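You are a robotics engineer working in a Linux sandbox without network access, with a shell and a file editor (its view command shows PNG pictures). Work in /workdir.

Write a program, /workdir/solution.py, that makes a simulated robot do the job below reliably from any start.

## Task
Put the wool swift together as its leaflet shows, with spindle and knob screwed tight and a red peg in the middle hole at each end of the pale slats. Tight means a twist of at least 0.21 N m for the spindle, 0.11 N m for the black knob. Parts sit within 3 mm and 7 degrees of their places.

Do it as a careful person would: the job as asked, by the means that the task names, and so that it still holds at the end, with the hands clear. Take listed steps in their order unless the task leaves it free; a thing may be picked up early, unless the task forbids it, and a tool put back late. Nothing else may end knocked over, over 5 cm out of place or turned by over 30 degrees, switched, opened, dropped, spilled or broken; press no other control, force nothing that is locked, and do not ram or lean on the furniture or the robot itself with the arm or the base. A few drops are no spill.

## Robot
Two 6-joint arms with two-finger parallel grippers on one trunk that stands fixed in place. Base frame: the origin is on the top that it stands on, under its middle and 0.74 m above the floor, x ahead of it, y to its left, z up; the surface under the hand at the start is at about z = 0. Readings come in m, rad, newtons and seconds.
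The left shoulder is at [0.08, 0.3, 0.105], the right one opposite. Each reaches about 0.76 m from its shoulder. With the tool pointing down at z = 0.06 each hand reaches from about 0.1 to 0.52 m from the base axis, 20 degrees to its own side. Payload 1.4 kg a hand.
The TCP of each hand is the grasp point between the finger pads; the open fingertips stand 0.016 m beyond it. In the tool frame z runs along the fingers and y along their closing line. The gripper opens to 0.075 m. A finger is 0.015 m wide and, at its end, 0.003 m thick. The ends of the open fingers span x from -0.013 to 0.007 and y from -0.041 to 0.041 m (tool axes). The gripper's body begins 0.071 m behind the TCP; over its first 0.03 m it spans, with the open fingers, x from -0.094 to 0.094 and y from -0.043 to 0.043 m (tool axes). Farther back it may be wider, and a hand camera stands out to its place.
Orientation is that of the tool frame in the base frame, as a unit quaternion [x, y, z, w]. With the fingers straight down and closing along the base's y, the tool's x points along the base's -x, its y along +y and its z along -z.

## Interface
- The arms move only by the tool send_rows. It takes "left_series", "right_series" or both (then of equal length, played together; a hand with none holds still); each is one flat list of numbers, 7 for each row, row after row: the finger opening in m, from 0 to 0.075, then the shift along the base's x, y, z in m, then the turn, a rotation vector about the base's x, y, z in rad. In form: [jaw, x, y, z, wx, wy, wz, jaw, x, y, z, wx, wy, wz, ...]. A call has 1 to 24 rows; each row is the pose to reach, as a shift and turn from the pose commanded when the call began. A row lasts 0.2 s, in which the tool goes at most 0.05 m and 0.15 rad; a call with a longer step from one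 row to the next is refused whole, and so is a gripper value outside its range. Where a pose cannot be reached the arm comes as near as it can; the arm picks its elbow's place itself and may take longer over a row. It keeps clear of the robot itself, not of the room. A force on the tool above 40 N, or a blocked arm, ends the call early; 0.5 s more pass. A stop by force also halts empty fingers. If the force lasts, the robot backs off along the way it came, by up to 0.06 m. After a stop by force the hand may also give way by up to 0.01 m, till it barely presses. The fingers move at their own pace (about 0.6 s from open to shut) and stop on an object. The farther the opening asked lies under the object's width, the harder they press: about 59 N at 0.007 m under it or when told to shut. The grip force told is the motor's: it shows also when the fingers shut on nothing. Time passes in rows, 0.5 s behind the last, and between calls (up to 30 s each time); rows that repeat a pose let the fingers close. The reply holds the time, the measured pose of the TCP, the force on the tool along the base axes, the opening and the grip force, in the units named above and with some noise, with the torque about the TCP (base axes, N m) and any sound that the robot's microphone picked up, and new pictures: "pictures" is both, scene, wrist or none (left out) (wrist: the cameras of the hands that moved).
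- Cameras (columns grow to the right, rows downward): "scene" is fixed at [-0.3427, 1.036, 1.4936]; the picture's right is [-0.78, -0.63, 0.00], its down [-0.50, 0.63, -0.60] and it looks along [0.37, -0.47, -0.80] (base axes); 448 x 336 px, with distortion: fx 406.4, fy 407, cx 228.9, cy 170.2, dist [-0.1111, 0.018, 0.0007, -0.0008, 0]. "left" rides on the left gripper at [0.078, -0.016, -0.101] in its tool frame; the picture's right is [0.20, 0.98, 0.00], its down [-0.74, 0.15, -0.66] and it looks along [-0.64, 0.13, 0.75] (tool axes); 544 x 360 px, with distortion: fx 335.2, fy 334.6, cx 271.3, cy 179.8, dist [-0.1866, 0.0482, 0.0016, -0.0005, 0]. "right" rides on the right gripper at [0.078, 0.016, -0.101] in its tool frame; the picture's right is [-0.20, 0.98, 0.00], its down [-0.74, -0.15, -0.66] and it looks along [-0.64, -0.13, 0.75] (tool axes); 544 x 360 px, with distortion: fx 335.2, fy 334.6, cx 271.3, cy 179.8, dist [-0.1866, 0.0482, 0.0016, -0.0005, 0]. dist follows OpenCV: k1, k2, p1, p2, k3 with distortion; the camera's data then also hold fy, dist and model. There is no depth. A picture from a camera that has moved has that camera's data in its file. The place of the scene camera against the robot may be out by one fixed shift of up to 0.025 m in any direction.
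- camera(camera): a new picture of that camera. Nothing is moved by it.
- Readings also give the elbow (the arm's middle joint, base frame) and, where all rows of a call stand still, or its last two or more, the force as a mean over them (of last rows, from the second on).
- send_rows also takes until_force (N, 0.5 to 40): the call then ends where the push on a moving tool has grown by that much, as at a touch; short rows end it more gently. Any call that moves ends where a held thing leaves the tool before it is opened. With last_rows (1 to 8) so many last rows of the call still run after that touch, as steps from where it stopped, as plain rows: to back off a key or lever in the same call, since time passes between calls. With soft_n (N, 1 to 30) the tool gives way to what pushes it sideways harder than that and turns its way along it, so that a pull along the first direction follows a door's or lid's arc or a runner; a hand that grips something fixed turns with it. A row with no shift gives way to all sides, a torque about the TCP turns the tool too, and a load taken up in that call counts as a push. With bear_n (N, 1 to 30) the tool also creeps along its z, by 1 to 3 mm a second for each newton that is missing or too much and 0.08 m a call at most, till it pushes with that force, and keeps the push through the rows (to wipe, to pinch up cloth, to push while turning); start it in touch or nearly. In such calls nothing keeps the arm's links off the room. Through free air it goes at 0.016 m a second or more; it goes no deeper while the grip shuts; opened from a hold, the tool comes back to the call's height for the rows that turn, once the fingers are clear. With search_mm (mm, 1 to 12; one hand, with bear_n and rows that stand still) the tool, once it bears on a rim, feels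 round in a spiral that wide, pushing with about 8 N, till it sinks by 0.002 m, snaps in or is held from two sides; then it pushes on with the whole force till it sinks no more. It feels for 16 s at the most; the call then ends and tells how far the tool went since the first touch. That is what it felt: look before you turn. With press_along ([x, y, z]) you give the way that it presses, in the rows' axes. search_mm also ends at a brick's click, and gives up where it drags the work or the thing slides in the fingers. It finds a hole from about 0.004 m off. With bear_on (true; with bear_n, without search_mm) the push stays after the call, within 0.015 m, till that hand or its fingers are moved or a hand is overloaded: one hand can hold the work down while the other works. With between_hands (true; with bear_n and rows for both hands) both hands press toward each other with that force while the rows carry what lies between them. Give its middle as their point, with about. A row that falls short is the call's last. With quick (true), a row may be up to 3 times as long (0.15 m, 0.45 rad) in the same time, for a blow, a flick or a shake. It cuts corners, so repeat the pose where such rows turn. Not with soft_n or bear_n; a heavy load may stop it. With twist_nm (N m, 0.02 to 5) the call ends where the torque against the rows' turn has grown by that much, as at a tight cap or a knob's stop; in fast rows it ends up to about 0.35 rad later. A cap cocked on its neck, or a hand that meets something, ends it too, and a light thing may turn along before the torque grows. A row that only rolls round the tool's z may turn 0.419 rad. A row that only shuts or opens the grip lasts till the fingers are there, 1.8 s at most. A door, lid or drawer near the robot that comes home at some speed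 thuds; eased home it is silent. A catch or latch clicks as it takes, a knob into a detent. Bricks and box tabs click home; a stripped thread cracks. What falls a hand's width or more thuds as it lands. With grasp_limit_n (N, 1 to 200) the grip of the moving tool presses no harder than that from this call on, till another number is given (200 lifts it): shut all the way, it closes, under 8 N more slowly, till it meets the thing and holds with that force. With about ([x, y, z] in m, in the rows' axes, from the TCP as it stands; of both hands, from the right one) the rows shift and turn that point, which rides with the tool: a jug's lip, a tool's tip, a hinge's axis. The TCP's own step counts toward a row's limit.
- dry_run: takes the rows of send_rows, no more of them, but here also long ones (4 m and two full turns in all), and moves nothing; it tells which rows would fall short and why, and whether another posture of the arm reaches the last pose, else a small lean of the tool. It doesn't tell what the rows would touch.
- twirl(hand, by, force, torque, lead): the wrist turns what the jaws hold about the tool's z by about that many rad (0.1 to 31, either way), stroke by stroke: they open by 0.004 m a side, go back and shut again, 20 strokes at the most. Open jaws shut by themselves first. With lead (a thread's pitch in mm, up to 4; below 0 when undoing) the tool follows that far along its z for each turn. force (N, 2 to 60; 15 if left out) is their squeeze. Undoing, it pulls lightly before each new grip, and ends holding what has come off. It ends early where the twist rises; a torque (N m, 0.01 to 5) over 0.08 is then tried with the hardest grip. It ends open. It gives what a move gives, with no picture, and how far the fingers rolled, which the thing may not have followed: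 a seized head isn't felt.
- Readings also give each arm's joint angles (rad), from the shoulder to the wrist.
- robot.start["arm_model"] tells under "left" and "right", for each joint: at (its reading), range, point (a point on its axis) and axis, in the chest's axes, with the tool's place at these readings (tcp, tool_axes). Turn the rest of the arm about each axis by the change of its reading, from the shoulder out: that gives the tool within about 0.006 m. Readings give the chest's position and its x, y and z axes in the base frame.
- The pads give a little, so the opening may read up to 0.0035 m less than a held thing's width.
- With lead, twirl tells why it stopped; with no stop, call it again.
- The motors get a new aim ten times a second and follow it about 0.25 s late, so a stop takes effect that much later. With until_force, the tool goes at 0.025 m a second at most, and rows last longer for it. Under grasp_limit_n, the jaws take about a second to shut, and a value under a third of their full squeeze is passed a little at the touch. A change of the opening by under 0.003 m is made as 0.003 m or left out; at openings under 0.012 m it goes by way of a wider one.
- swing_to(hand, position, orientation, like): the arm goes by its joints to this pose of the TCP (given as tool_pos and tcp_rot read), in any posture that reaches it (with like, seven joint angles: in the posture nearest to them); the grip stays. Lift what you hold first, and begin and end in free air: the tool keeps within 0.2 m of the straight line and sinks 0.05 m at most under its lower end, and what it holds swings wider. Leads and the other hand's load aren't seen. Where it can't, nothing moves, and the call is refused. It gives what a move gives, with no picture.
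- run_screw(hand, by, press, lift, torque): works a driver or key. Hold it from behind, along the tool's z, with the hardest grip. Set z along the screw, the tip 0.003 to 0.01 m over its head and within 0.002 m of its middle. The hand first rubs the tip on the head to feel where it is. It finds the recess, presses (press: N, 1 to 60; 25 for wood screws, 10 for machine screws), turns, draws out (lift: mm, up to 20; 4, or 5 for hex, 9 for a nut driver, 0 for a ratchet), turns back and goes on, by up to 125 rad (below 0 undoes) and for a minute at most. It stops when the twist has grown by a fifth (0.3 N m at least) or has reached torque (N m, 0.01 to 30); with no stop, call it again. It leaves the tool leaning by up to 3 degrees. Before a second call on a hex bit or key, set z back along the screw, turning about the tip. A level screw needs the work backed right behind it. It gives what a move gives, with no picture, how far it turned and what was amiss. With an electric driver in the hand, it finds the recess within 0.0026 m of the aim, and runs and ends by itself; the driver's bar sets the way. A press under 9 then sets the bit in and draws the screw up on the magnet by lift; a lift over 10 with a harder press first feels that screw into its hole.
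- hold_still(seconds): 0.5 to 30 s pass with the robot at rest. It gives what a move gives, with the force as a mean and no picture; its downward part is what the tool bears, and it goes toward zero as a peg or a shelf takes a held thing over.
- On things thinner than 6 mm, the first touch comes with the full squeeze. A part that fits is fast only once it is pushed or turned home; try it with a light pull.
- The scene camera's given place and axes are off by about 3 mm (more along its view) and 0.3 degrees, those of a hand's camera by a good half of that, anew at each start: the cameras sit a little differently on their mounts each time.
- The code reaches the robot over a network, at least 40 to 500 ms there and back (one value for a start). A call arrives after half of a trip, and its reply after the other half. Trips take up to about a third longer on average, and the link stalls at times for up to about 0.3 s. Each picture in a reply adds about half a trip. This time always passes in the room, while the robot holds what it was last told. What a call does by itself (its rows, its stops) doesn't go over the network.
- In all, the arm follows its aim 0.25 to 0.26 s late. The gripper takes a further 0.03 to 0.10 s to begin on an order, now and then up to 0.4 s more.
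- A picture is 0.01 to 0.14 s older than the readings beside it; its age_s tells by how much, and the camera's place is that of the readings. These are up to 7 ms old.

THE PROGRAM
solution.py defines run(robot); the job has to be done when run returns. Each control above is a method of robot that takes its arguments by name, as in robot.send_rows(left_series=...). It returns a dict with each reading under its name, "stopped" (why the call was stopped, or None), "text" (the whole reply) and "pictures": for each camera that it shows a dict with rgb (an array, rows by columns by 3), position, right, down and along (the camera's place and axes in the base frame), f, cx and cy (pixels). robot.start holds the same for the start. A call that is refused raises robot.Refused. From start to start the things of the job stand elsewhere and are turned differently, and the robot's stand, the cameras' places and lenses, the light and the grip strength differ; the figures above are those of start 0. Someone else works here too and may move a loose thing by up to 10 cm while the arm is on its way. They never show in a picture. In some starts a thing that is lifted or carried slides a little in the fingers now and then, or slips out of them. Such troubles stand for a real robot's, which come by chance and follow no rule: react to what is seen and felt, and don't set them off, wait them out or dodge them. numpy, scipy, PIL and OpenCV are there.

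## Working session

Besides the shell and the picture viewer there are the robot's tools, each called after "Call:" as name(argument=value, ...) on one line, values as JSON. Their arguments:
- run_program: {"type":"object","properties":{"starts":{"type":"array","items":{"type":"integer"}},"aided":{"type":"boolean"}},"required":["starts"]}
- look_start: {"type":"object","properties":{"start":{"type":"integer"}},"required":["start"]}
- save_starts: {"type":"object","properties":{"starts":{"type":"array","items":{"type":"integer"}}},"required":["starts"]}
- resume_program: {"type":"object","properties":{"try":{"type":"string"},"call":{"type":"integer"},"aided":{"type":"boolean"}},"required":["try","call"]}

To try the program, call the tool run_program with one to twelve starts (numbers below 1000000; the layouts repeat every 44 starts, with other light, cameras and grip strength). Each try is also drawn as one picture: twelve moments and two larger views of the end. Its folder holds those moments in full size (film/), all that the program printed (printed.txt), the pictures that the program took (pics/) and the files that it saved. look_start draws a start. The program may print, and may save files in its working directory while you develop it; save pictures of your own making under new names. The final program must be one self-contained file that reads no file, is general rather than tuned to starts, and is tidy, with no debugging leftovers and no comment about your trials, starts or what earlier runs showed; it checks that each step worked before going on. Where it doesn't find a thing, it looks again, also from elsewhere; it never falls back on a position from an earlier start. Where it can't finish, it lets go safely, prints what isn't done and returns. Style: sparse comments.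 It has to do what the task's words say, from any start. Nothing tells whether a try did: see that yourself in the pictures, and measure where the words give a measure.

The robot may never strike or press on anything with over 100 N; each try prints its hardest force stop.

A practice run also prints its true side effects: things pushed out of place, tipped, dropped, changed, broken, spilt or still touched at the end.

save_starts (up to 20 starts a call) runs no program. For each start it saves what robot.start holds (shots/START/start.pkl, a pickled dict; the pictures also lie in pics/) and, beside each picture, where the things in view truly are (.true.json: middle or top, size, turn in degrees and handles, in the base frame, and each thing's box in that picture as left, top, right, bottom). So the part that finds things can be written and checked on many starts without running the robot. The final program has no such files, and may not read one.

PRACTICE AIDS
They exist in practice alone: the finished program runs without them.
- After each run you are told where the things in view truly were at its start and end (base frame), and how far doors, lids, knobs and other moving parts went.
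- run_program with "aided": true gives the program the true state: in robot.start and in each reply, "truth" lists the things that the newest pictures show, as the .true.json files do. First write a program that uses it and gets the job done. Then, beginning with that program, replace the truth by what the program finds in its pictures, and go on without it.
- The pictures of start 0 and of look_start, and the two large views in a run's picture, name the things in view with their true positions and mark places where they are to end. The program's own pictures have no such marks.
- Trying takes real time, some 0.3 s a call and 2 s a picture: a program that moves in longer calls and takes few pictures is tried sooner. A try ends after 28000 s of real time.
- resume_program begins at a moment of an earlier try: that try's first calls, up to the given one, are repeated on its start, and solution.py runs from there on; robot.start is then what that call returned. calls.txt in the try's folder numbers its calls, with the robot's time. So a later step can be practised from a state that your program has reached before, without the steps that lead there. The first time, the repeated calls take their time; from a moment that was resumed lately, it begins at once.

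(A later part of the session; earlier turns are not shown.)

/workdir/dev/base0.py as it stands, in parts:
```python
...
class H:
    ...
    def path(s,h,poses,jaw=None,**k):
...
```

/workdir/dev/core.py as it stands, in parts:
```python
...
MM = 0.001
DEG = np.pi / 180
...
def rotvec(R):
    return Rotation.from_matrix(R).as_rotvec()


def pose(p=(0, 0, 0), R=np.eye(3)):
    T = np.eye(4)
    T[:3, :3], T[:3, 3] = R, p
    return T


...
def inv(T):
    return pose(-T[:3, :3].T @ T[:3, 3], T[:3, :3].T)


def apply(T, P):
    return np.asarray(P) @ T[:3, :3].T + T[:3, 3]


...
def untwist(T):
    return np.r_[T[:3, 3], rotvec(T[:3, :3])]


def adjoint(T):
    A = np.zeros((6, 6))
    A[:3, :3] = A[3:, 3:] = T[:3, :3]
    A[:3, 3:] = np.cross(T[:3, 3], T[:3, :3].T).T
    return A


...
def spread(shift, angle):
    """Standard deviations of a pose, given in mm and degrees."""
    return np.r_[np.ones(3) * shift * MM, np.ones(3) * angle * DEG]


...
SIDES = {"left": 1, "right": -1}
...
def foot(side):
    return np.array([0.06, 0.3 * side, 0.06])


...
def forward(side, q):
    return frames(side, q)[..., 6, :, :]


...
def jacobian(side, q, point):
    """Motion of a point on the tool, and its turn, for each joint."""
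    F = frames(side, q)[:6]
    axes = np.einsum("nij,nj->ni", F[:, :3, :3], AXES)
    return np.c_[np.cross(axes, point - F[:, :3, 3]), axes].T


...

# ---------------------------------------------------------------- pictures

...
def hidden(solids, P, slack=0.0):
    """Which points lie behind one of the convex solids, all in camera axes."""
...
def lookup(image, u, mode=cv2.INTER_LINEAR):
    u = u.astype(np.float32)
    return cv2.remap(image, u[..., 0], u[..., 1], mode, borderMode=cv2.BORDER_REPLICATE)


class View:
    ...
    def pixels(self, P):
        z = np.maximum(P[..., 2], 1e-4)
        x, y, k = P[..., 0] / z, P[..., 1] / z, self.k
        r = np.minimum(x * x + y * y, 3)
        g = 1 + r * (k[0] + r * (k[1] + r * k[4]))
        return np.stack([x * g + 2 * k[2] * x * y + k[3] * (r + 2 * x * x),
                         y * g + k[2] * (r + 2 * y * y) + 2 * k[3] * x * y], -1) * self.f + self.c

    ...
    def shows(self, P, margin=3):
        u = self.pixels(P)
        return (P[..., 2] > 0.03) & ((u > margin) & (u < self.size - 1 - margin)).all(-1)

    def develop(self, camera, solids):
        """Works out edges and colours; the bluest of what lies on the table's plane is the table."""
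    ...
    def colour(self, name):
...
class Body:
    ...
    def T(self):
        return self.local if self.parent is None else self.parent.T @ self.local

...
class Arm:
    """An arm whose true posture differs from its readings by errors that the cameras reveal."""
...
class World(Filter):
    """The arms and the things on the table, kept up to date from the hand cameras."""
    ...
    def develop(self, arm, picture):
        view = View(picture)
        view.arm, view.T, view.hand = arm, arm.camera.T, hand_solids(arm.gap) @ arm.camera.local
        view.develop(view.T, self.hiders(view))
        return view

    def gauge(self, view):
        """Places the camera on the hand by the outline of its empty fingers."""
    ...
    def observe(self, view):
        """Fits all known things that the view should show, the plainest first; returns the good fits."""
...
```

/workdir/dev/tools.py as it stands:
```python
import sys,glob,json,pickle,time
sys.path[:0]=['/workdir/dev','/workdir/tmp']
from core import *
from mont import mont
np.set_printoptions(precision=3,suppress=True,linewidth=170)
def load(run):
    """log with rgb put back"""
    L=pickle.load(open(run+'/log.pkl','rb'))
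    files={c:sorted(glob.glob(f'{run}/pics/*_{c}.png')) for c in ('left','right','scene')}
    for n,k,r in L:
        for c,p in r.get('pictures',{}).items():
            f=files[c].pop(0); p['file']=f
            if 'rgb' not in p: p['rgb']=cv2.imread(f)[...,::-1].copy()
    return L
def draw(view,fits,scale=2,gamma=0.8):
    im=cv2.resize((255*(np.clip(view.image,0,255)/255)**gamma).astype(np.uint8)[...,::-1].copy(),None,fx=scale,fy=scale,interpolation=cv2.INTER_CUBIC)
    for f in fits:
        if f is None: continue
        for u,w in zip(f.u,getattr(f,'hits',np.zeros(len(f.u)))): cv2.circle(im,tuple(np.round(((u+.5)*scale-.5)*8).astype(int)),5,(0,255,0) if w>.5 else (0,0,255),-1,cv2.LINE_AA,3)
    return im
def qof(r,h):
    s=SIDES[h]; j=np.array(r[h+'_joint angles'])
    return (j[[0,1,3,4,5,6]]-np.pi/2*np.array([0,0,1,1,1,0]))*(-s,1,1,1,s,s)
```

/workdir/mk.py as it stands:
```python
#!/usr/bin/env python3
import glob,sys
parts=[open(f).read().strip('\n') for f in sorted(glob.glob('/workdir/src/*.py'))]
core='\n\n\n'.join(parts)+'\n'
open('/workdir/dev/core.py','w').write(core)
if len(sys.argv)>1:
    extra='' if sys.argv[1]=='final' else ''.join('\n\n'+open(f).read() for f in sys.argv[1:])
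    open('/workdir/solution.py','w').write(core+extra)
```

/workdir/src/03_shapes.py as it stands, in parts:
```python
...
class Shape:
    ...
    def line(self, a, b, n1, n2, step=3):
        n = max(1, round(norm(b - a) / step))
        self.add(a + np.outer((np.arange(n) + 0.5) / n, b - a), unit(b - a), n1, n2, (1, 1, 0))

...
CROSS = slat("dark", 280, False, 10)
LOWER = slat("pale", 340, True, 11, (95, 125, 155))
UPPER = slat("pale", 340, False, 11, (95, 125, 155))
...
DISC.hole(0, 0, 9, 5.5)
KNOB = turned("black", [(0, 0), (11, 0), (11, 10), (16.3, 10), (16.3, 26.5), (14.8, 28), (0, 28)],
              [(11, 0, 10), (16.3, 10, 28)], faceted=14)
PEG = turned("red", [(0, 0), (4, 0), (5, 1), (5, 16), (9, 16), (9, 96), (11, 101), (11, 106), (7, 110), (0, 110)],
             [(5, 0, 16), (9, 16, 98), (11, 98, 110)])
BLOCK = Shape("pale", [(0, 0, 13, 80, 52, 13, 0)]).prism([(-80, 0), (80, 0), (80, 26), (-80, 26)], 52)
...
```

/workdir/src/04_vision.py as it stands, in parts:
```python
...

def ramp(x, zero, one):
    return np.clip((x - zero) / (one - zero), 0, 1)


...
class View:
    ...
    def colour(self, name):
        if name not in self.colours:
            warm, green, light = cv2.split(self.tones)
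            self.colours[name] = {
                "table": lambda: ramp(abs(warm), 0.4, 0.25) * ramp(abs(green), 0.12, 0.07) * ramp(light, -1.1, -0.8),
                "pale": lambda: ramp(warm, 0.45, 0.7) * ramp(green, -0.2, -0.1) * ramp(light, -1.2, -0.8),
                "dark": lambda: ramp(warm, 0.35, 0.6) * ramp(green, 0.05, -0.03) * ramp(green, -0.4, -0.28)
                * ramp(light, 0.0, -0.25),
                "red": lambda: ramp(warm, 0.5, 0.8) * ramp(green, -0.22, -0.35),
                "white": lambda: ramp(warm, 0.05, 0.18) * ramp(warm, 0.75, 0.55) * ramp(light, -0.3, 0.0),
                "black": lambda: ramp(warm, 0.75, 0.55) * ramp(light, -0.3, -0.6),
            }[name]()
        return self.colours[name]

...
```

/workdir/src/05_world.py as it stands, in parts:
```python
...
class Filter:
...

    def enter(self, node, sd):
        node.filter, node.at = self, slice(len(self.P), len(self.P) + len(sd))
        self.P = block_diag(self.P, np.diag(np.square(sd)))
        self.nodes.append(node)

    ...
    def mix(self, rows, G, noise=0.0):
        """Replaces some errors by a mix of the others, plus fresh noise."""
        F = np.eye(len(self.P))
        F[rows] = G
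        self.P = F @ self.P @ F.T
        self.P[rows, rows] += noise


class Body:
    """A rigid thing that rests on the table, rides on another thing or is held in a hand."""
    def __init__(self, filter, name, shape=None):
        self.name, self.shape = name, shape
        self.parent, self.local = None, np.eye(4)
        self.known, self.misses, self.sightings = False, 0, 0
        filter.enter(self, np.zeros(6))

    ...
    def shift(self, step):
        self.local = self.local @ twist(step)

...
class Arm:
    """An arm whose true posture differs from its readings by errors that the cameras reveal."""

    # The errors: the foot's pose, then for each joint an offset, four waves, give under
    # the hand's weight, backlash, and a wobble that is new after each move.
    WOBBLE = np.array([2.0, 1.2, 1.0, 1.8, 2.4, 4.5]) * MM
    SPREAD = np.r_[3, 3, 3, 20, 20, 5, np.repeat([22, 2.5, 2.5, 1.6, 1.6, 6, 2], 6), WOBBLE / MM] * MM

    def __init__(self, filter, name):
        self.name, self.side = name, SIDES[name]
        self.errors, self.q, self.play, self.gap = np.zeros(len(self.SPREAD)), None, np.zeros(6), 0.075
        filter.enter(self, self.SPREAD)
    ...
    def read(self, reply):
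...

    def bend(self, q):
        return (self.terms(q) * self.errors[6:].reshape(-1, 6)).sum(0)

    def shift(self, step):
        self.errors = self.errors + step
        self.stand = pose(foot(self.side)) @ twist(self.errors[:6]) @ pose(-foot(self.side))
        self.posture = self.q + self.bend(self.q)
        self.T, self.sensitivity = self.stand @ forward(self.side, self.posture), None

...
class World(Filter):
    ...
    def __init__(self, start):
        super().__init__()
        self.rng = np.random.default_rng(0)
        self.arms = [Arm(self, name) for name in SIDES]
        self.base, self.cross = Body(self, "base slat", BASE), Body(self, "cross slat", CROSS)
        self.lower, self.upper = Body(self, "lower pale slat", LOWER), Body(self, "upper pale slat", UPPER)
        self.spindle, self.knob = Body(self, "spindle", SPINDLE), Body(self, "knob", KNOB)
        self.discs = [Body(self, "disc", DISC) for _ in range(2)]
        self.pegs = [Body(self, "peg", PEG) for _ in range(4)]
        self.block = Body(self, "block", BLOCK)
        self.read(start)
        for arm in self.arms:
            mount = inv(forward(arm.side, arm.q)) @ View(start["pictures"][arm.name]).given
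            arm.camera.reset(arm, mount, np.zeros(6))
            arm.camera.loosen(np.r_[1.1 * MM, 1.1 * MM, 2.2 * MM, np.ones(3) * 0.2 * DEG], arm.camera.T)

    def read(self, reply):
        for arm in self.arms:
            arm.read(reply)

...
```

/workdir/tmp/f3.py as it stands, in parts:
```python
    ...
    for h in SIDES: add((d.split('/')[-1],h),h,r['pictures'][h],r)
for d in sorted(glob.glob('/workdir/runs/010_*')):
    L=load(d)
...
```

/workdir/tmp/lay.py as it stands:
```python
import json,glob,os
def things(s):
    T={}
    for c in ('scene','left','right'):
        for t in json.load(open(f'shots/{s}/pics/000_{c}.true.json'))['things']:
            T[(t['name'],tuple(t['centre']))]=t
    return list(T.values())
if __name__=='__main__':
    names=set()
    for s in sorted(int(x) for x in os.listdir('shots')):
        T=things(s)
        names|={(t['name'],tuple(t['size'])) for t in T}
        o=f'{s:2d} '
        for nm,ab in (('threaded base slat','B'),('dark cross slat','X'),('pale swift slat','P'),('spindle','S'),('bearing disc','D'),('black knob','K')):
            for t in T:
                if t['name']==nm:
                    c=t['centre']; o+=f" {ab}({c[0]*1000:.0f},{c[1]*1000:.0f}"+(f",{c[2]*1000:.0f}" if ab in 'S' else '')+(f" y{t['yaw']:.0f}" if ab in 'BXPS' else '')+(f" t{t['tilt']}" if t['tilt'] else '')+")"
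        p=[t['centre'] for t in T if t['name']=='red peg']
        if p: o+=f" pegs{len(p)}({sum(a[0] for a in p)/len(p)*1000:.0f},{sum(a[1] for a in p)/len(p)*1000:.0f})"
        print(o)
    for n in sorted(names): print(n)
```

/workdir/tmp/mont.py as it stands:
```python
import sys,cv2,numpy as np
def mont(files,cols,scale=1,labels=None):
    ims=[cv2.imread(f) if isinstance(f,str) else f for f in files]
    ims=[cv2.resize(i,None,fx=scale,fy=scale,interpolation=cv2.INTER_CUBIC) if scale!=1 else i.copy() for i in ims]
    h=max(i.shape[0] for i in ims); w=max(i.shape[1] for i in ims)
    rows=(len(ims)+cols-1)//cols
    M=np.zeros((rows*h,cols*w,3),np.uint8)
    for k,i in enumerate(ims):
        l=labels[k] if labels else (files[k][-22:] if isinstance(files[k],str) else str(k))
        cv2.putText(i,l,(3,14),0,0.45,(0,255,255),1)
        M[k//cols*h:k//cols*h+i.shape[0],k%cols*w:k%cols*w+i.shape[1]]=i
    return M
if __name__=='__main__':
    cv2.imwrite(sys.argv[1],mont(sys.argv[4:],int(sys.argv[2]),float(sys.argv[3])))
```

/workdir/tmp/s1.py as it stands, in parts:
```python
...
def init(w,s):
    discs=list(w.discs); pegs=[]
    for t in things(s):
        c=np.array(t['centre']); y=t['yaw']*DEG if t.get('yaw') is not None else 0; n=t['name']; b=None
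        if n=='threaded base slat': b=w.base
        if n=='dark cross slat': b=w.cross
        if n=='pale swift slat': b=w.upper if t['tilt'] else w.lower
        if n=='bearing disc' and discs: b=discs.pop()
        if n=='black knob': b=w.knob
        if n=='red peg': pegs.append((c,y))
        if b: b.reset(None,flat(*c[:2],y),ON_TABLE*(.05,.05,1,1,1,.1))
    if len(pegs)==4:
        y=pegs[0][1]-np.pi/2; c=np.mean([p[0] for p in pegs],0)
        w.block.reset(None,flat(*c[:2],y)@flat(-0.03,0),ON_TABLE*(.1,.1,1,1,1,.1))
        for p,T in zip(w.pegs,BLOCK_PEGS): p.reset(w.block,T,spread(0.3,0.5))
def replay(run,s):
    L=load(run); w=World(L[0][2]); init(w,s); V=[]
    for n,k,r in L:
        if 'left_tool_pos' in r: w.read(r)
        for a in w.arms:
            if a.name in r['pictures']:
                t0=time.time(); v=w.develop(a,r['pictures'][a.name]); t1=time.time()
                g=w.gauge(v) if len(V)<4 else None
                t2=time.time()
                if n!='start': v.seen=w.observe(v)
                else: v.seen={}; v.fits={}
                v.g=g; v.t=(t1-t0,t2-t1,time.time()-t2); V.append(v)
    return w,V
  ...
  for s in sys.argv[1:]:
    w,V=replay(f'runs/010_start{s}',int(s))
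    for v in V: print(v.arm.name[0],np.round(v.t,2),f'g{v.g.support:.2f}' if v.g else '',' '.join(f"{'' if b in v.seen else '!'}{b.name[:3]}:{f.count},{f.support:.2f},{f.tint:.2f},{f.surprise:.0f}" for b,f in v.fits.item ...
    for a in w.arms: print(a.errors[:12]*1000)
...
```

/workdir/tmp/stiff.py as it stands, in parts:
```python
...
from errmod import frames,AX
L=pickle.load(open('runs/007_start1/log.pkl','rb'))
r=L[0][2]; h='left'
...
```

View /workdir/tmp/a.png

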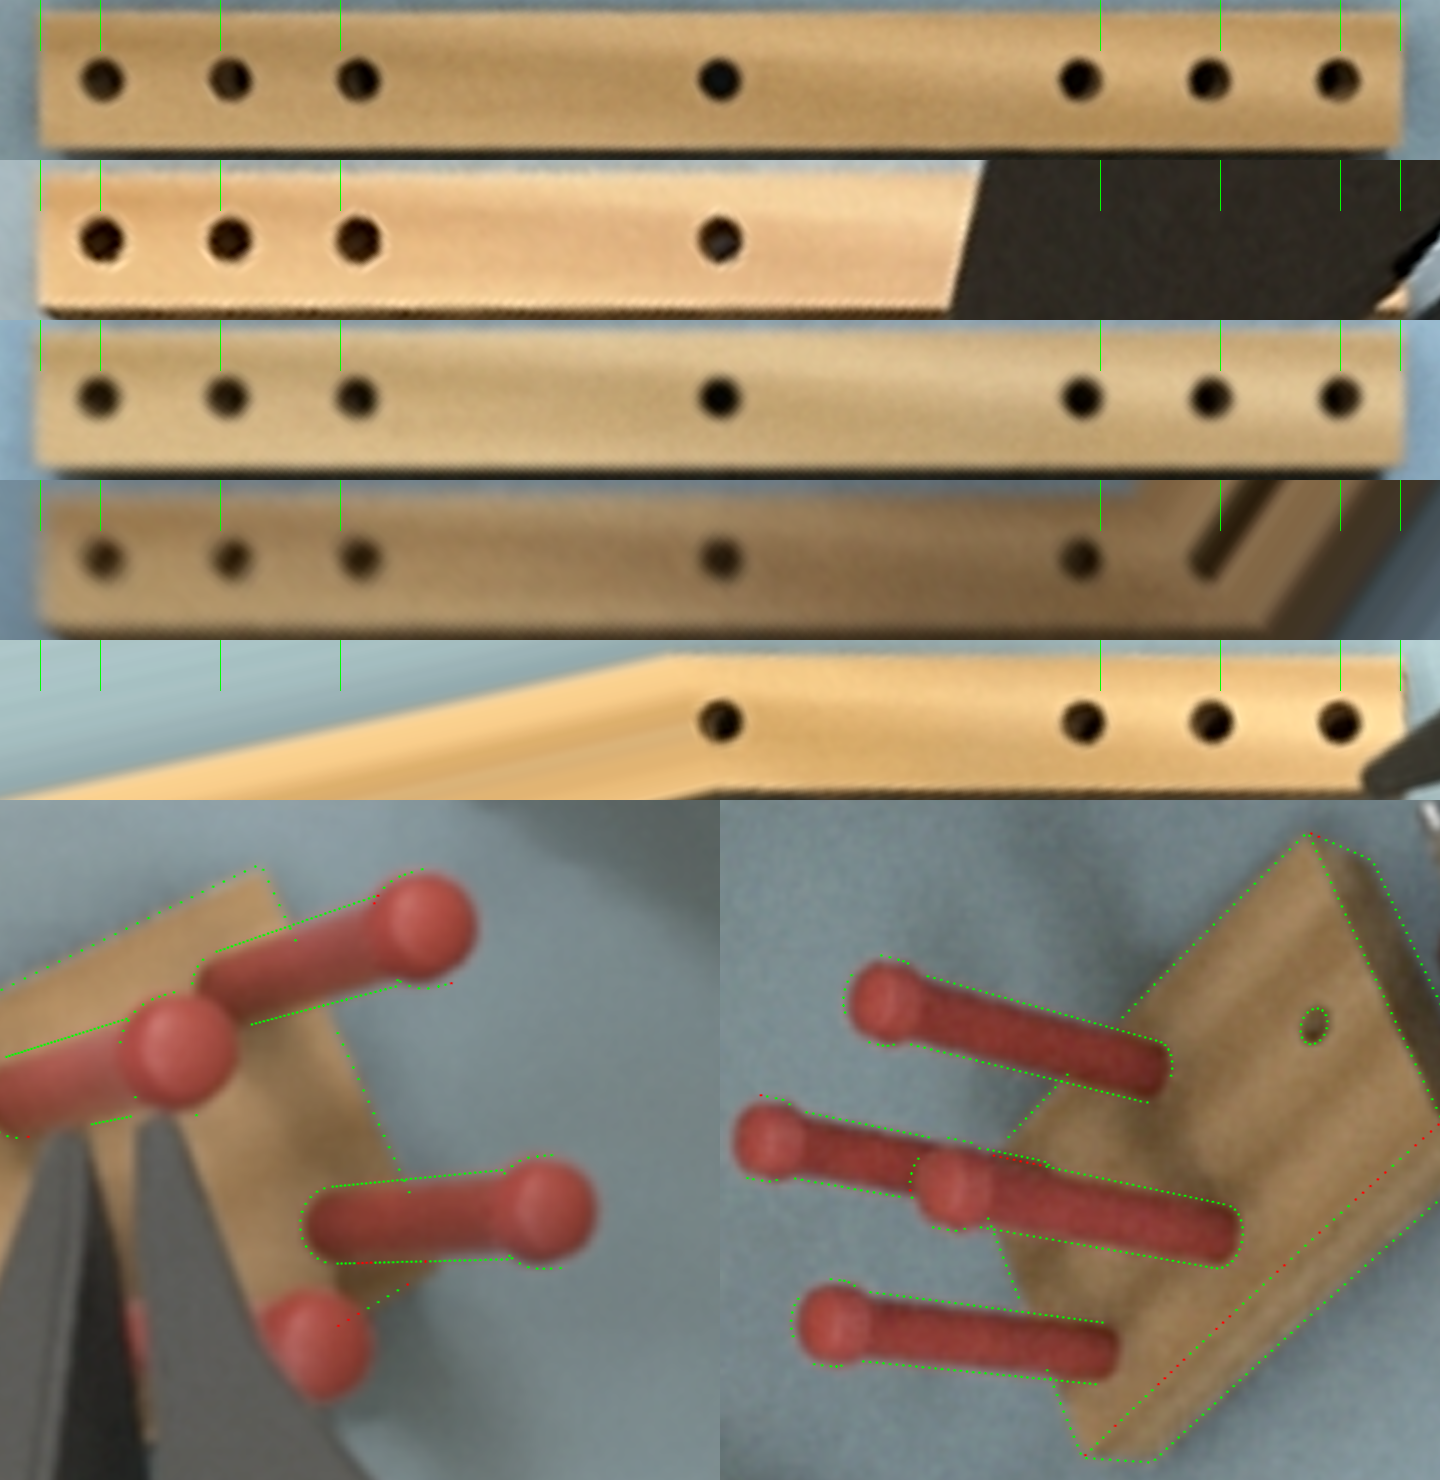

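```bash
cd /workdir && python3 - <<'E'
p='src/03_shapes.py'
s=open(p).read()
s=s.replace('(95, 125, 155)','(90, 122, 154)')
s=s.replace('''(5, 16), (9, 16), (9, 96), (11, 101), (11, 106), (7, 110), (0, 110)],
             [(5, 0, 16), (9, 16, 98), (11, 98, 110)])''','''(5, 16), (8, 16), (8, 96), (11, 101), (11, 106), (7, 110), (0, 110)],
             [(5, 0, 16), (8, 16, 110), (11, 101, 106)])''')
s=s.replace('''(16.3, 10), (16.3, 26.5), (14.8, 28), (0, 28)],
              [(11, 0, 10), (16.3, 10, 28)]''','''(15.7, 10), (15.7, 26.5), (14.2, 28), (0, 28)],
              [(11, 0, 10), (15.7, 10, 26.5)]''')
open(p,'w').write(s)
E
./mk.py; cat > tmp/s3.py <<'E'
from s1 import *
import collections
C=collections.defaultdict(list)
for s in (3,9,11,16,20,21,25,27,38,40):
    w,V=replay(f'runs/010_start{s}',s)
    print(s,[f"{b.name[:3]}:{f.count},{f.support:.2f},{f.tint:.2f},{f.surprise:.0f}" for v in V for b,f in v.fits.items() if f and b not in v.seen and f.share>.3 and b.name!='peg'])
    for v in V:
        for b,f in v.fits.items():
            if f and f.support>.7 and f.rim.sum()>10:
                t=lookup(v.tones,(f.u-3*f.n)[f.rim][None])[0]; C[b.shape.colour if b is not w.block else 'block'].append(np.median(t,0))
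                t=lookup(v.tones,(f.u+6*f.n)[f.rim][None])[0]
                if b.name in('disc','knob','base slat'): C['out'].append(np.median(t,0))
for k,t in C.items():
    print(k,len(t)); print(np.percentile(t,[0,3,10,50,90,97,100],axis=0).T.round(2))
E
cd tmp && python3 s3.py
```

```text
3 ['bas:276,0.98,0.61,57']
9 ['bas:309,0.97,0.31,7', 'low:179,0.98,0.36,3']
11 []
16 []
20 ['blo:160,0.93,0.36,4']
21 []
25 []
27 ['cro:172,0.90,0.12,3']
38 ['cro:204,0.94,0.31,2', 'upp:421,0.88,0.45,57', 'bas:260,0.96,0.30,32', 'low:301,0.82,0.73,43', 'cro:214,0.99,0.79,49', 'bas:362,0.59,0.38,12', 'blo:86,0.18,0.02,2', 'dis:111,0.07,0.16,2', 'dis:109,0.03,0.20,0', 'blo:286,0.28,0.36,5', 'dis:111,0.16,0.02,3']
40 ['cro:108,0.99,0.38,1']
pale 60
[[ 0.62  0.68  0.7   0.74  0.79  0.8   0.81]
 [ 0.01  0.02  0.02  0.03  0.04  0.05  0.06]
 [-1.36 -1.06 -0.86 -0.12  0.05  0.07  0.1 ]]
dark 83
[[ 0.41  0.47  0.52  0.62  0.75  0.78  0.82]
 [-0.1  -0.09 -0.09 -0.08 -0.07 -0.06 -0.06]
 [-1.56 -1.24 -1.08 -0.85 -0.69 -0.6  -0.48]]
out 156
[[-0.07 -0.04 -0.02  0.    0.03  0.05  0.07]
 [-0.01 -0.01 -0.01 -0.    0.    0.01  0.01]
 [-0.54 -0.47 -0.38 -0.15  0.02  0.09  0.34]]
white 72
[[ 0.23  0.24  0.25  0.28  0.31  0.34  0.37]
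 [-0.04 -0.02 -0.02 -0.02 -0.01 -0.    0.01]
 [-0.12 -0.06  0.06  0.32  0.44  0.51  0.73]]
black 35
[[ 0.04  0.06  0.12  0.19  0.25  0.27  0.28]
 [-0.04 -0.04 -0.03 -0.02 -0.    0.    0.01]
 [-1.46 -1.4  -1.22 -1.05 -0.88 -0.76 -0.62]]
block 49
[[ 0.66  0.68  0.7   0.79  0.88  0.91  0.93]
 [ 0.    0.01  0.01  0.02  0.03  0.04  0.04]
 [-0.86 -0.83 -0.77 -0.4  -0.12 -0.04  0.07]]
red 134
[[ 0.64  0.97  1.07  1.19  1.36  1.45  1.49]
 [-0.44 -0.44 -0.43 -0.37 -0.26 -0.22 -0.19]
 [-1.24 -1.04 -0.93 -0.76 -0.48 -0.42 -0.3 ]]
```

```bash
cd /workdir && python3 - <<'E'
p='src/04_vision.py'
s=open(p).read()
a=s.index('            self.colours[name] = {'); b=s.index('        return self.colours[name]')
s=s[:a]+'''            self.colours[name] = np.prod([ramp(tone, *limits[:2]) * ramp(tone, *limits[:1:-1]) for tone, limits
                                          in zip(cv2.split(self.tones), COLOURS[name])], 0)
'''+s[b:]
s=s.replace("            warm, green, light = cv2.split(self.tones)\n","")
s=s.replace('''def ramp(x''','''# Warmth, greenness and lightness against the table's: where each begins, holds and ends.
COLOURS = {
    "table": [(-0.3, -0.15, 0.14, 0.26), (-0.07, -0.04, 0.04, 0.07), (-1.0, -0.75, 8, 9)],
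    "pale": [(0.35, 0.55, 1.2, 1.5), (-0.05, -0.01, 0.12, 0.2), (-9, -8, 8, 9)],
    "dark": [(0.25, 0.42, 1.1, 1.3), (-0.2, -0.14, -0.04, -0.01), (-9, -8, 0, 0.3)],
    "red": [(0.5, 0.7, 8, 9), (-9, -8, -0.19, -0.12), (-9, -8, 8, 9)],
    "white": [(0.1, 0.19, 0.48, 0.6), (-0.12, -0.07, 0.05, 0.1), (-0.45, -0.1, 8, 9)],
    "black": [(-0.3, -0.1, 0.35, 0.5), (-0.12, -0.07, 0.05, 0.1), (-9, -8, -0.7, -0.4)],
}


def ramp(x''',1)
open(p,'w').write(s)
E
./mk.py; cd tmp; python3 s1.py 38
```

```text
l [0.11 0.06 0.  ] g0.94 
r [0.08 0.06 0.  ] g1.00 
l [0.09 0.03 0.28] g0.96 low:246,1.00,1.00,18 cro:274,0.87,0.91,0 upp:237,0.87,0.95,3 bas:110,0.96,0.93,10
r [0.09 0.03 0.27] g0.94 bas:275,0.92,0.92,11 cro:204,0.95,0.70,2 upp:75,0.86,0.99,0 low:141,0.99,0.93,1 dis:110,0.83,0.89,2
l [0.09 0.   0.22]  !upp:421,0.88,0.99,56 bas:260,0.96,0.66,34 low:302,0.74,0.99,26 cro:214,1.00,0.98,1
r [0.09 0.   0.25]  peg:101,0.95,0.84,5 blo:112,0.93,0.91,1 dis:109,0.81,0.98,5 dis:109,0.84,0.93,2 bas:81,0.73,0.74,5 peg:15,1.00,1.00,1
l [0.09 0.   0.18]  bas:362,0.95,0.90,17 low:157,0.93,0.96,2 cro:115,0.99,0.76,0 upp:44,0.79,0.95,1
r [0.09 0.   0.22]  blo:166,0.93,0.82,1 peg:105,0.93,0.77,1 peg:110,0.82,0.74,1 peg:106,0.79,0.88,1 dis:109,0.82,0.96,0 peg:86,0.66,0.91,1
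l [0.09 0.   0.14]  bas:328,0.90,0.85,10 dis:109,0.87,0.98,3 dis:82,0.93,0.87,4 blo:29,1.00,0.99,0
r [0.09 0.   0.19]  blo:187,0.98,0.89,1 peg:121,0.93,0.96,0 peg:107,0.96,0.91,0 peg:57,0.98,0.90,0 kno:59,0.78,1.00,1
l [0.08 0.   0.28]  blo:285,0.90,0.84,2 peg:97,0.88,0.99,2 peg:110,0.83,1.00,0 peg:109,0.92,1.00,1 peg:109,0.92,0.99,1 dis:111,0.95,0.88,1 dis:111,0.87,0.97,1 kno:78,0.89,1.00,0 bas:35,0.98,0.99,0
r [0.09 0.   0.03]  kno:47,0.70,0.99,2
[ 21.107   1.84   -0.905  -2.778  -1.435  -1.107 -21.426  -2.402  11.585  92.829  35.35   50.819]
[ -1.982  -5.89    0.463 -11.015 -12.052  -1.068 -20.676   5.069  -2.414   2.966  25.116 -71.467]
```

```bash
cd /workdir && cat > tmp/s4.py <<'E'
from s1 import *
import core
# camera poses straight from the pictures, with the things at their true places
Arm.SPREAD=Arm.SPREAD.copy(); Arm.SPREAD[:12]=np.array([15,15,15,30,30,10,40,40,40,50,40,40])*MM
Arm.WOBBLE=np.ones(6)*0.012; Arm.SPREAD[-6:]=Arm.WOBBLE
def replay2(run,s):
    L=load(run); w=World(L[0][2]); init(w,s); out=[]; n_=0
    for n,k,r in L:
        if 'left_tool_pos' in r: w.read(r)
        for a in w.arms:
            if a.name in r['pictures']:
                v=w.develop(a,r['pictures'][a.name]); n_+=1
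                if n_<=4: w.gauge(v)
                seen=w.observe(v)
                if seen:
                    # information of this picture alone about the tool pose
                    I=np.zeros((6,6))
                    for b,f in seen.items():
                        if b.name in('peg',): continue
                        A=adjoint(inv(b.T)@a.T); C=np.linalg.inv(f.information+1e-3*np.eye(6))+np.diag(np.array([.4*MM,.4*MM,.1*MM,1e-3,1e-3,.3*DEG])**2)
                        I+=A.T@np.linalg.inv(C)@A
                    out.append((a.name,a.q.copy(),a.play.copy(),a.T.copy(),I))
    return out
D={}
for run in sorted(glob.glob('runs/010_*'))+['runs/006_start0','runs/007_start1']:
    s=int(run.split('start')[1]); D[run]=o=replay2(run,s)
    for h in SIDES:
        rows=[x for x in o if x[0]==h]; txt=''
        for _,q,_,T,I in (rows[0],rows[len(rows)//2]) if rows else ():
            R=forward(SIDES[h],q); txt+=f" z{R[2,3]:.2f} {np.round((T-R)[:3,3]*1000).astype(int)} {np.round(rotvec(R[:3,:3].T@T[:3,:3])/DEG,1)} sd{np.sqrt(np.linalg.inv(I+1e-3*np.eye(6))[:3,:3].trace())*1000:.0f} |"
        print(s,h[0],len(rows),txt)
pickle.dump(D,open('tmp/poses.pkl','wb'))
E
cd tmp; python3 s4.py
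```

```text
11 l 6  z0.11 [ 0 -1  1] [-1.2 -0.2 -1.1] sd1 | z0.31 [ 0  2 -2] [-0.1 -1.5 -1.4] sd4 |
11 r 6  z0.12 [1 0 2] [-1.1  3.6  2.7] sd12 | z0.31 [ 8  1 -1] [3.2 1.  4.8] sd4 |
16 l 6  z0.12 [-1 -2  2] [ 1.  -3.7 -3.7] sd1 | z0.31 [-5  5  9] [ 3.3  0.3 -1.7] sd4 |
16 r 6  z0.12 [-1 -1  1] [1.  1.5 0.8] sd4 | z0.31 [ 2 -1 -5] [ 2.  -1.4  1.9] sd4 |
20 l 6  z0.13 [-1  0  1] [ 1.1 -0.8  3.8] sd1 | z0.31 [-8 -1  3] [0.7 0.4 3.9] sd2 |
20 r 6  z0.13 [0 1 2] [-0.7 -3.1  2.2] sd1 | z0.31 [-3 -5 11] [-2.4  0.5  1. ] sd5 |
21 l 6  z0.12 [ 0 -2  2] [ 2.9  2.2 -4.3] sd1 | z0.31 [4 3 1] [-1.8  2.  -6.1] sd6 |
21 r 5  z0.12 [-1  2  0] [ 1.7  2.2 -0. ] sd90 | z0.31 [ 2 -3 -7] [ 2.6 -1.   1. ] sd4 |
25 l 6  z0.11 [1 1 2] [-1.3  0.7  0.4] sd1 | z0.31 [-1  3 -4] [-0.7 -1.6 -0.4] sd11 |
25 r 5  z0.12 [0 0 2] [1.4 0.6 1.9] sd3 | z0.31 [ 1 -4 -2] [ 0.5 -1.7  2.2] sd4 |
27 l 6  z0.12 [1 0 2] [ 1.5  2.  -0.4] sd2 | z0.31 [ 1  1 -1] [-1.4  1.1 -1.5] sd2 |
27 r 5  z0.31 [-3  5  0] [ 0.2 -1.7 -1.4] sd2 | z0.31 [-3  0  2] [-0.1 -0.5 -2.6] sd2 |
3 l 6  z0.12 [ 0 -1  1] [ 0.  -2.6 -2.7] sd1 | z0.31 [-3  3  6] [ 2.5 -0.5 -1.3] sd3 |
3 r 6  z0.13 [1 1 1] [-1.  -4.8 -2.3] sd1 | z0.31 [-9 -3 12] [-4.1  0.1 -4.8] sd3 |
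38 l 6  z0.10 [1 0 2] [-1.6  5.9 -1.3] sd1 | z0.31 [  6   1 -13] [-5.6 -1.9 -5. ] sd2 |
38 r 6  z0.12 [0 1 4] [-0.6 -0.5  4.9] sd2 | z0.31 [ 1 -6  6] [-0.6  0.7  4.6] sd7 |
40 l 6  z0.11 [ 3 -4 -5] [1.7 2.2 1. ] sd2 | z0.31 [ 0 -1  5] [-1.1  3.   0.4] sd4 |
40 r 4  z0.31 [  7 -10   0] [3.4 1.8 5.2] sd2 | z0.31 [ 3  3 -1] [3.1 1.8 4.2] sd8 |
9 l 6  z0.12 [ 2 -2  4] [-0.7 -2.8 -1. ] sd4 | z0.31 [-5  3  3] [ 2.7 -1.2  1.1] sd5 |
9 r 4  z0.31 [-8  0 11] [-2.5  0.2 -5.5] sd2 | z0.31 [-7  0  8] [-2.2  0.1 -6.3] sd10 |
0 l 6  z0.11 [-1  0  2] [ 0.8 -0.7  0.3] sd1 | z0.08 [0 0 1] [ 0.4  0.2 -0.3] sd1 |
0 r 9  z0.12 [-1  1  2] [-1.3  0.6  0.2] sd2 | z0.09 [-1 -3 -1] [-1.2 -1.7 -0.8] sd1 |
1 l 64  z0.11 [ 0 -1  2] [ 2.  -1.4  1.1] sd3 | z0.14 [-3 -6 -2] [-0.2 -1.   0.9] sd1 |
1 r 1  z0.12 [ 2 -1  4] [ 1.2  0.5 -2.6] sd14 | z0.12 [ 2 -1  4] [ 1.2  0.5 -2.6] sd14 |
```

```bash
cd /workdir && cat > tmp/e2.py <<'E'
import sys; sys.path.insert(0,'/workdir/dev')
from tools import *
from scipy.optimize import minimize
D=pickle.load(open(sys.argv[1] if len(sys.argv)>1 else '/workdir/tmp/poses.pkl','rb'))
def feats(side,q,play,q0):
    T=forward(side,q); p=T[:3,3]; A=adjoint(pose(R=T[:3,:3].T)); J=A@jacobian(side,q,p)
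    p0=forward(side,q0)[:3,3]; J0=jacobian(side,q0,p0)[:3]; tr=A[:,:3]
    wt=-12*jacobian(side,q,apply(T,(-0.04,0,-0.13)))[2]
    G={}
    G['off']=J
    G['offT123']=(J-tr@J0)[:,:3]; G['offT456']=(J-tr@J0)[:,3:]
    G['offJ']=(J-J[:,:3]@np.linalg.solve(J0[:,:3],J0))[:,3:]
    G['offN']=J@(np.eye(6)-np.linalg.pinv(J0)@J0)
    G['toolrot']=np.eye(6)[:,3:]; G['tooltr']=np.eye(6)[:,:3]; G['worldrot']=A[:,3:]
    G['basetr']=tr; G['baserot']=adjoint(inv(T)@pose(foot(side)))[:,3:]; G['baserot0']=adjoint(inv(T)@pose(p0))[:,3:]
    G['gain']=J*(q-q0)
    G['sin1']=np.hstack([J*np.sin(q),J*np.cos(q)]); G['sin2']=np.hstack([J*np.sin(2*q),J*np.cos(2*q)])
    G['sin10']=np.hstack([J*(np.sin(q)-np.sin(q0)),J*(np.cos(q)-np.cos(q0))])
    G['grav']=(J*wt)[:,1:3]; G['gravw']=(J*wt)[:,3:]
    for i in range(6): G[f'dir{i}']=(J*play)[:,i:i+1]
    M=np.c_[(J*wt)[:,1:],J*play,tr[:,2]]
    return G,J,M
pre=[]
for run,o in D.items():
    for h,side in SIDES.items():
        rows=[x for x in o if x[0]==h]
        if len(rows)<3: continue
        q0=np.array([-0.009*side,0.44,-0.24,-0.19,0,0])
        F=[feats(side,q,pl,q0) for _,q,pl,T,I in rows]
        y=np.concatenate([untwist(inv(forward(side,q))@T) for _,q,pl,T,I in rows])
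        names=list(F[0][0]); A={k:np.vstack([f[0][k] for f in F]) for k in names}
        C=block_diag(*[np.linalg.inv(I+np.diag(1/spread(100,20)**2)) for *_,I in rows])
        Ks=[A[k]@A[k].T for k in names]+[C]+[block_diag(*[np.outer(f[1][:,i],f[1][:,i]) for f in F]) for i in range(6)]
        pre.append((y,np.array(Ks),np.vstack([f[2] for f in F])))
nn=names+['meas']+[f'n{i}' for i in range(6)]; nm=pre[0][2].shape[1]
def nll(v):
    ls,m=v[:len(nn)],v[len(nn):]*1e-2; f=0;g=0;gm=0
    for y,Ks,M in pre:
        K=np.tensordot(np.exp(2*ls),Ks,1); Ki=np.linalg.inv(K); e=y-M@m; a=Ki@e
        f+=.5*(e@a+np.linalg.slogdet(K)[1]); g=g+np.tensordot(Ks,Ki-np.outer(a,a),2)*np.exp(2*ls); gm=gm-M.T@a*1e-2
    return f,np.r_[g,gm]
x0=np.r_[np.log([1 if n=='meas' else 0.004 for n in nn]),np.zeros(nm)]
res=minimize(nll,x0,jac=True,method='L-BFGS-B',bounds=[(-10,3)]*len(nn)+[(-9,9)]*nm)
print(res.fun,{n:round(float(np.exp(v))*1000,2) for n,v in zip(nn,res.x) if np.exp(v)>2e-4}); print('grav',res.x[len(nn):][:5]*10,'play',res.x[len(nn):][5:11]*10,'z',res.x[-1]*10)
E
python3 tmp/e2.py
```

```text
-6277.702462012179 {'off': 1.12, 'offT123': 4.53, 'offT456': 38.55, 'offJ': 0.97, 'offN': 4.15, 'toolrot': 3.06, 'tooltr': 0.32, 'worldrot': 1.95, 'basetr': 0.34, 'baserot': 1.58, 'baserot0': 9.03, 'gain': 3.86, 'grav': 0.73, 'gravw': 9.09, 'dir1': 0.65, 'dir2': 1.6, 'dir3': 1.37, 'dir4': 2.34, 'dir5': 2.82, 'meas': 416.77, 'n0': 3.1, 'n1': 1.25, 'n2': 0.23, 'n3': 1.27, 'n4': 1.96, 'n5': 4.91}
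grav [  2.004  -0.062   6.331  22.618 -90.   ] play [-2.258 -0.053  0.711  0.329  0.005  1.854] z 4.013050912324231
```

```bash
cd /workdir && python3 - <<'E'
p='src/05_world.py'
s=open(p).read()
s=s.replace('''    def enter(self, node, sd):
        node.filter, node.at = self, slice(len(self.P), len(self.P) + len(sd))
        self.P = block_diag(self.P, np.diag(np.square(sd)))''','''    def enter(self, node, cov):
        node.filter, node.at = self, slice(len(self.P), len(self.P) + len(cov))
        self.P = block_diag(self.P, cov)''')
s=s.replace("filter.enter(self, np.zeros(6))","filter.enter(self, np.zeros((6, 6)))")
a=s.index("    # The errors: the foot's pose"); b=s.index("    def bend(self")
s=s[:a]+'''    # The errors: the foot's pose, then for each joint an offset, a scale, give under the
    # hand's weight, backlash, and a wobble that is new after each move.
    WOBBLE = np.array([3.0, 1.4, 0.8, 1.6, 2.2, 5.0]) * MM
    SPREAD = np.r_[1.5, 1.5, 2, 9, 9, 9, 7, 7, 7, 40, 40, 40, np.full(6, 5), 0, 1.5, 1.5, 10, 15, 10,
                   1.5, 0.5, 1.5, 1.5, 2.5, 3, WOBBLE / MM] * MM

    def __init__(self, filter, name, start):
        self.name, self.side = name, SIDES[name]
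        self.errors, self.play = np.zeros(len(self.SPREAD)), np.zeros(6)
        self.errors[[2, 24]] = 0.002, -0.002
        self.q = self.home = self.angles(start)
        # At the start the fingertips are nearly where they are read, whatever the angles' errors.
        tip, tied = forward(self.side, self.q)[:3, 3], np.eye(len(self.SPREAD))
        tied[:3, 3:6] = np.cross(tip - foot(self.side), np.eye(3)).T
        tied[:3, 6:12] = -jacobian(self.side, self.q, tip)[:3]
        filter.enter(self, tied * self.SPREAD ** 2 @ tied.T)
        self.camera = Body(filter, name + " camera")

    def angles(self, reply):
        q = np.array(reply[self.name + "_joint angles"])[[0, 1, 3, 4, 5, 6]]
        q = (q - np.pi / 2 * np.array([0, 0, 1, 1, 1, 0])) * (-self.side, 1, 1, 1, self.side, self.side)
        tip = forward(self.side, q)[:3, 3]
        J = jacobian(self.side, q, tip)[:3]
        return q + J.T @ np.linalg.solve(J @ J.T + 0.01 * np.eye(3), reply[self.name + "_tool_pos"] - tip)

    def read(self, reply):
        q = self.angles(reply)
        self.play = np.clip(self.play + (q - self.q) / 0.004, -1, 1)
        kept, rows = np.exp(-abs(q - self.q) / 0.05), slice(self.at.stop - 6, self.at.stop)
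        self.errors[-6:] *= kept
        self.filter.mix(rows, np.eye(len(self.filter.P))[rows] * kept[:, None],
                        np.diag(self.WOBBLE ** 2 * (1 - kept ** 2)))
        self.q, self.gap = q, reply[self.name + "_finger_gap"]
        self.grip, self.force = reply[self.name + "_grasp_force"], np.array(reply[self.name + "_wrist_force"])
        self.shift(0)

    def terms(self, q):
        weight = -12 * jacobian(self.side, q, apply(forward(self.side, q), (-0.04, 0, -0.13)))[2]
        return np.array([np.ones(6), q - self.home, weight, self.play, np.ones(6)])

'''+s[b:]
s=s.replace("Arm(self, name) for","Arm(self, name, start) for")
open(p,'w').write(s)
E
./mk.py; cd tmp; cat > s5.py <<'E'
from s1 import *
for s in (3,9,11,16,20,21,25,27,38,40):
    w,V=replay(f'runs/010_start{s}',s)
    print(s,max(f.surprise for v in V for f in v.seen.values()).round(),[f"{b.name[:3]}:{f.count},{f.support:.2f},{f.tint:.2f},{f.surprise:.0f}" for v in V for b,f in v.fits.items() if f and b not in v.seen],[(a.errors[9:12]*1000).round() for a in w.arms])
E
python3 s5.py
```

```text
3 11.0 [] [array([-42.,   1.,  49.]), array([-95.,  -0.,  26.])]
9 5.0 [] [array([-46.,  27.,  15.]), array([-50.,   3.,  71.])]
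11 5.0 [] [array([ 8., 32., 30.]), array([ 56.,  17., -53.])]
16 10.0 [] [array([-54., -12.,  60.]), array([ 38., -22., -17.])]
20 9.0 [] [array([-11.,  -7., -53.]), array([-53.,  -2., -50.])]
21 7.0 ['cro:26,0.32,0.32,0'] [array([ 46., -35.,  66.]), array([ 45., -16.,  -7.])]
25 6.0 [] [array([26., 35.,  8.]), array([  2., -32., -51.])]
27 18.0 [] [array([ 38., -22.,  14.]), array([-3., -7., 26.])]
38 10.0 [] [array([107.,  32.,  42.]), array([-10.,  16., -90.])]
40 5.0 [] [array([ 29., -51., -26.]), array([ 61.,  27., -38.])]
```

```bash
cd /workdir && cat > tmp/s6.py <<'E'
from s1 import *
ims=[]
for s in (3,21,27,38):
    w,V=replay(f'runs/010_start{s}',s)
    g=np.stack(np.meshgrid(np.arange(0.9,-0.2,-0.0025),np.arange(0.9,-1.0,-0.0025),[0],indexing='ij'),-1)[:,:,0]
    S=np.zeros(g.shape); W=np.zeros(g.shape[:2])
    for v in V[2:]:
        P=apply(inv(v.T),g); ok=v.shows(P); ok[ok]=~hidden(v.hand,P[ok])
        wt=ok*(0.03+lookup(v.colour('table'),v.pixels(P))); S+=lookup(v.image,v.pixels(P))*wt[...,None]; W+=wt
    im=np.clip(S/(W[...,None]+1e-9),0,255).astype(np.uint8)[...,::-1].copy()
    for x in np.arange(0,0.9,0.2): cv2.line(im,(0,int((0.9-x)*400)),(760,int((0.9-x)*400)),(0,255,255) if x==0 else (90,90,90))
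    for y in np.arange(-.8,0.9,0.2): cv2.line(im,(int((0.9-y)*400),0),(int((0.9-y)*400),440),(90,90,90))
    ims.append(im)
cv2.imwrite('tmp/a.png',mont(ims,2))
E
cd tmp; python3 s6.py; cd ..; python3 - <<'E'
import json
d=json.load(open('/workdir/shots/3/pics/000_scene.true.json')); print([k for k in d]); print([(t['name'],t['centre'],t['size'],t.get('yaw')) for t in d['things'] if 'leaf' in t['name'] or 'block' in t['name']]); print({t['name'] for t in d['things']})
E
grep -il leaflet runs/010_start3/* 2>/dev/null; ls runs/010_start3
```

```text
['time_s', 'things']
[('peg block', [0.409, -0.291, 0.013], [0.104, 0.16, 0.026], -92.0), ('wool swift leaflet', [0.643, -0.016, 0.133], [0.42, 0.193, 0.265], -88.0)]
{'dark cross slat', 'red peg', 'spindle', 'peg block', 'threaded base slat', 'pale swift slat', 'turned column', 'black knob', 'wool swift leaflet', 'bearing disc'}
calls.txt
film
film.png
log.pkl
pics
printed.txt
solution.py
```

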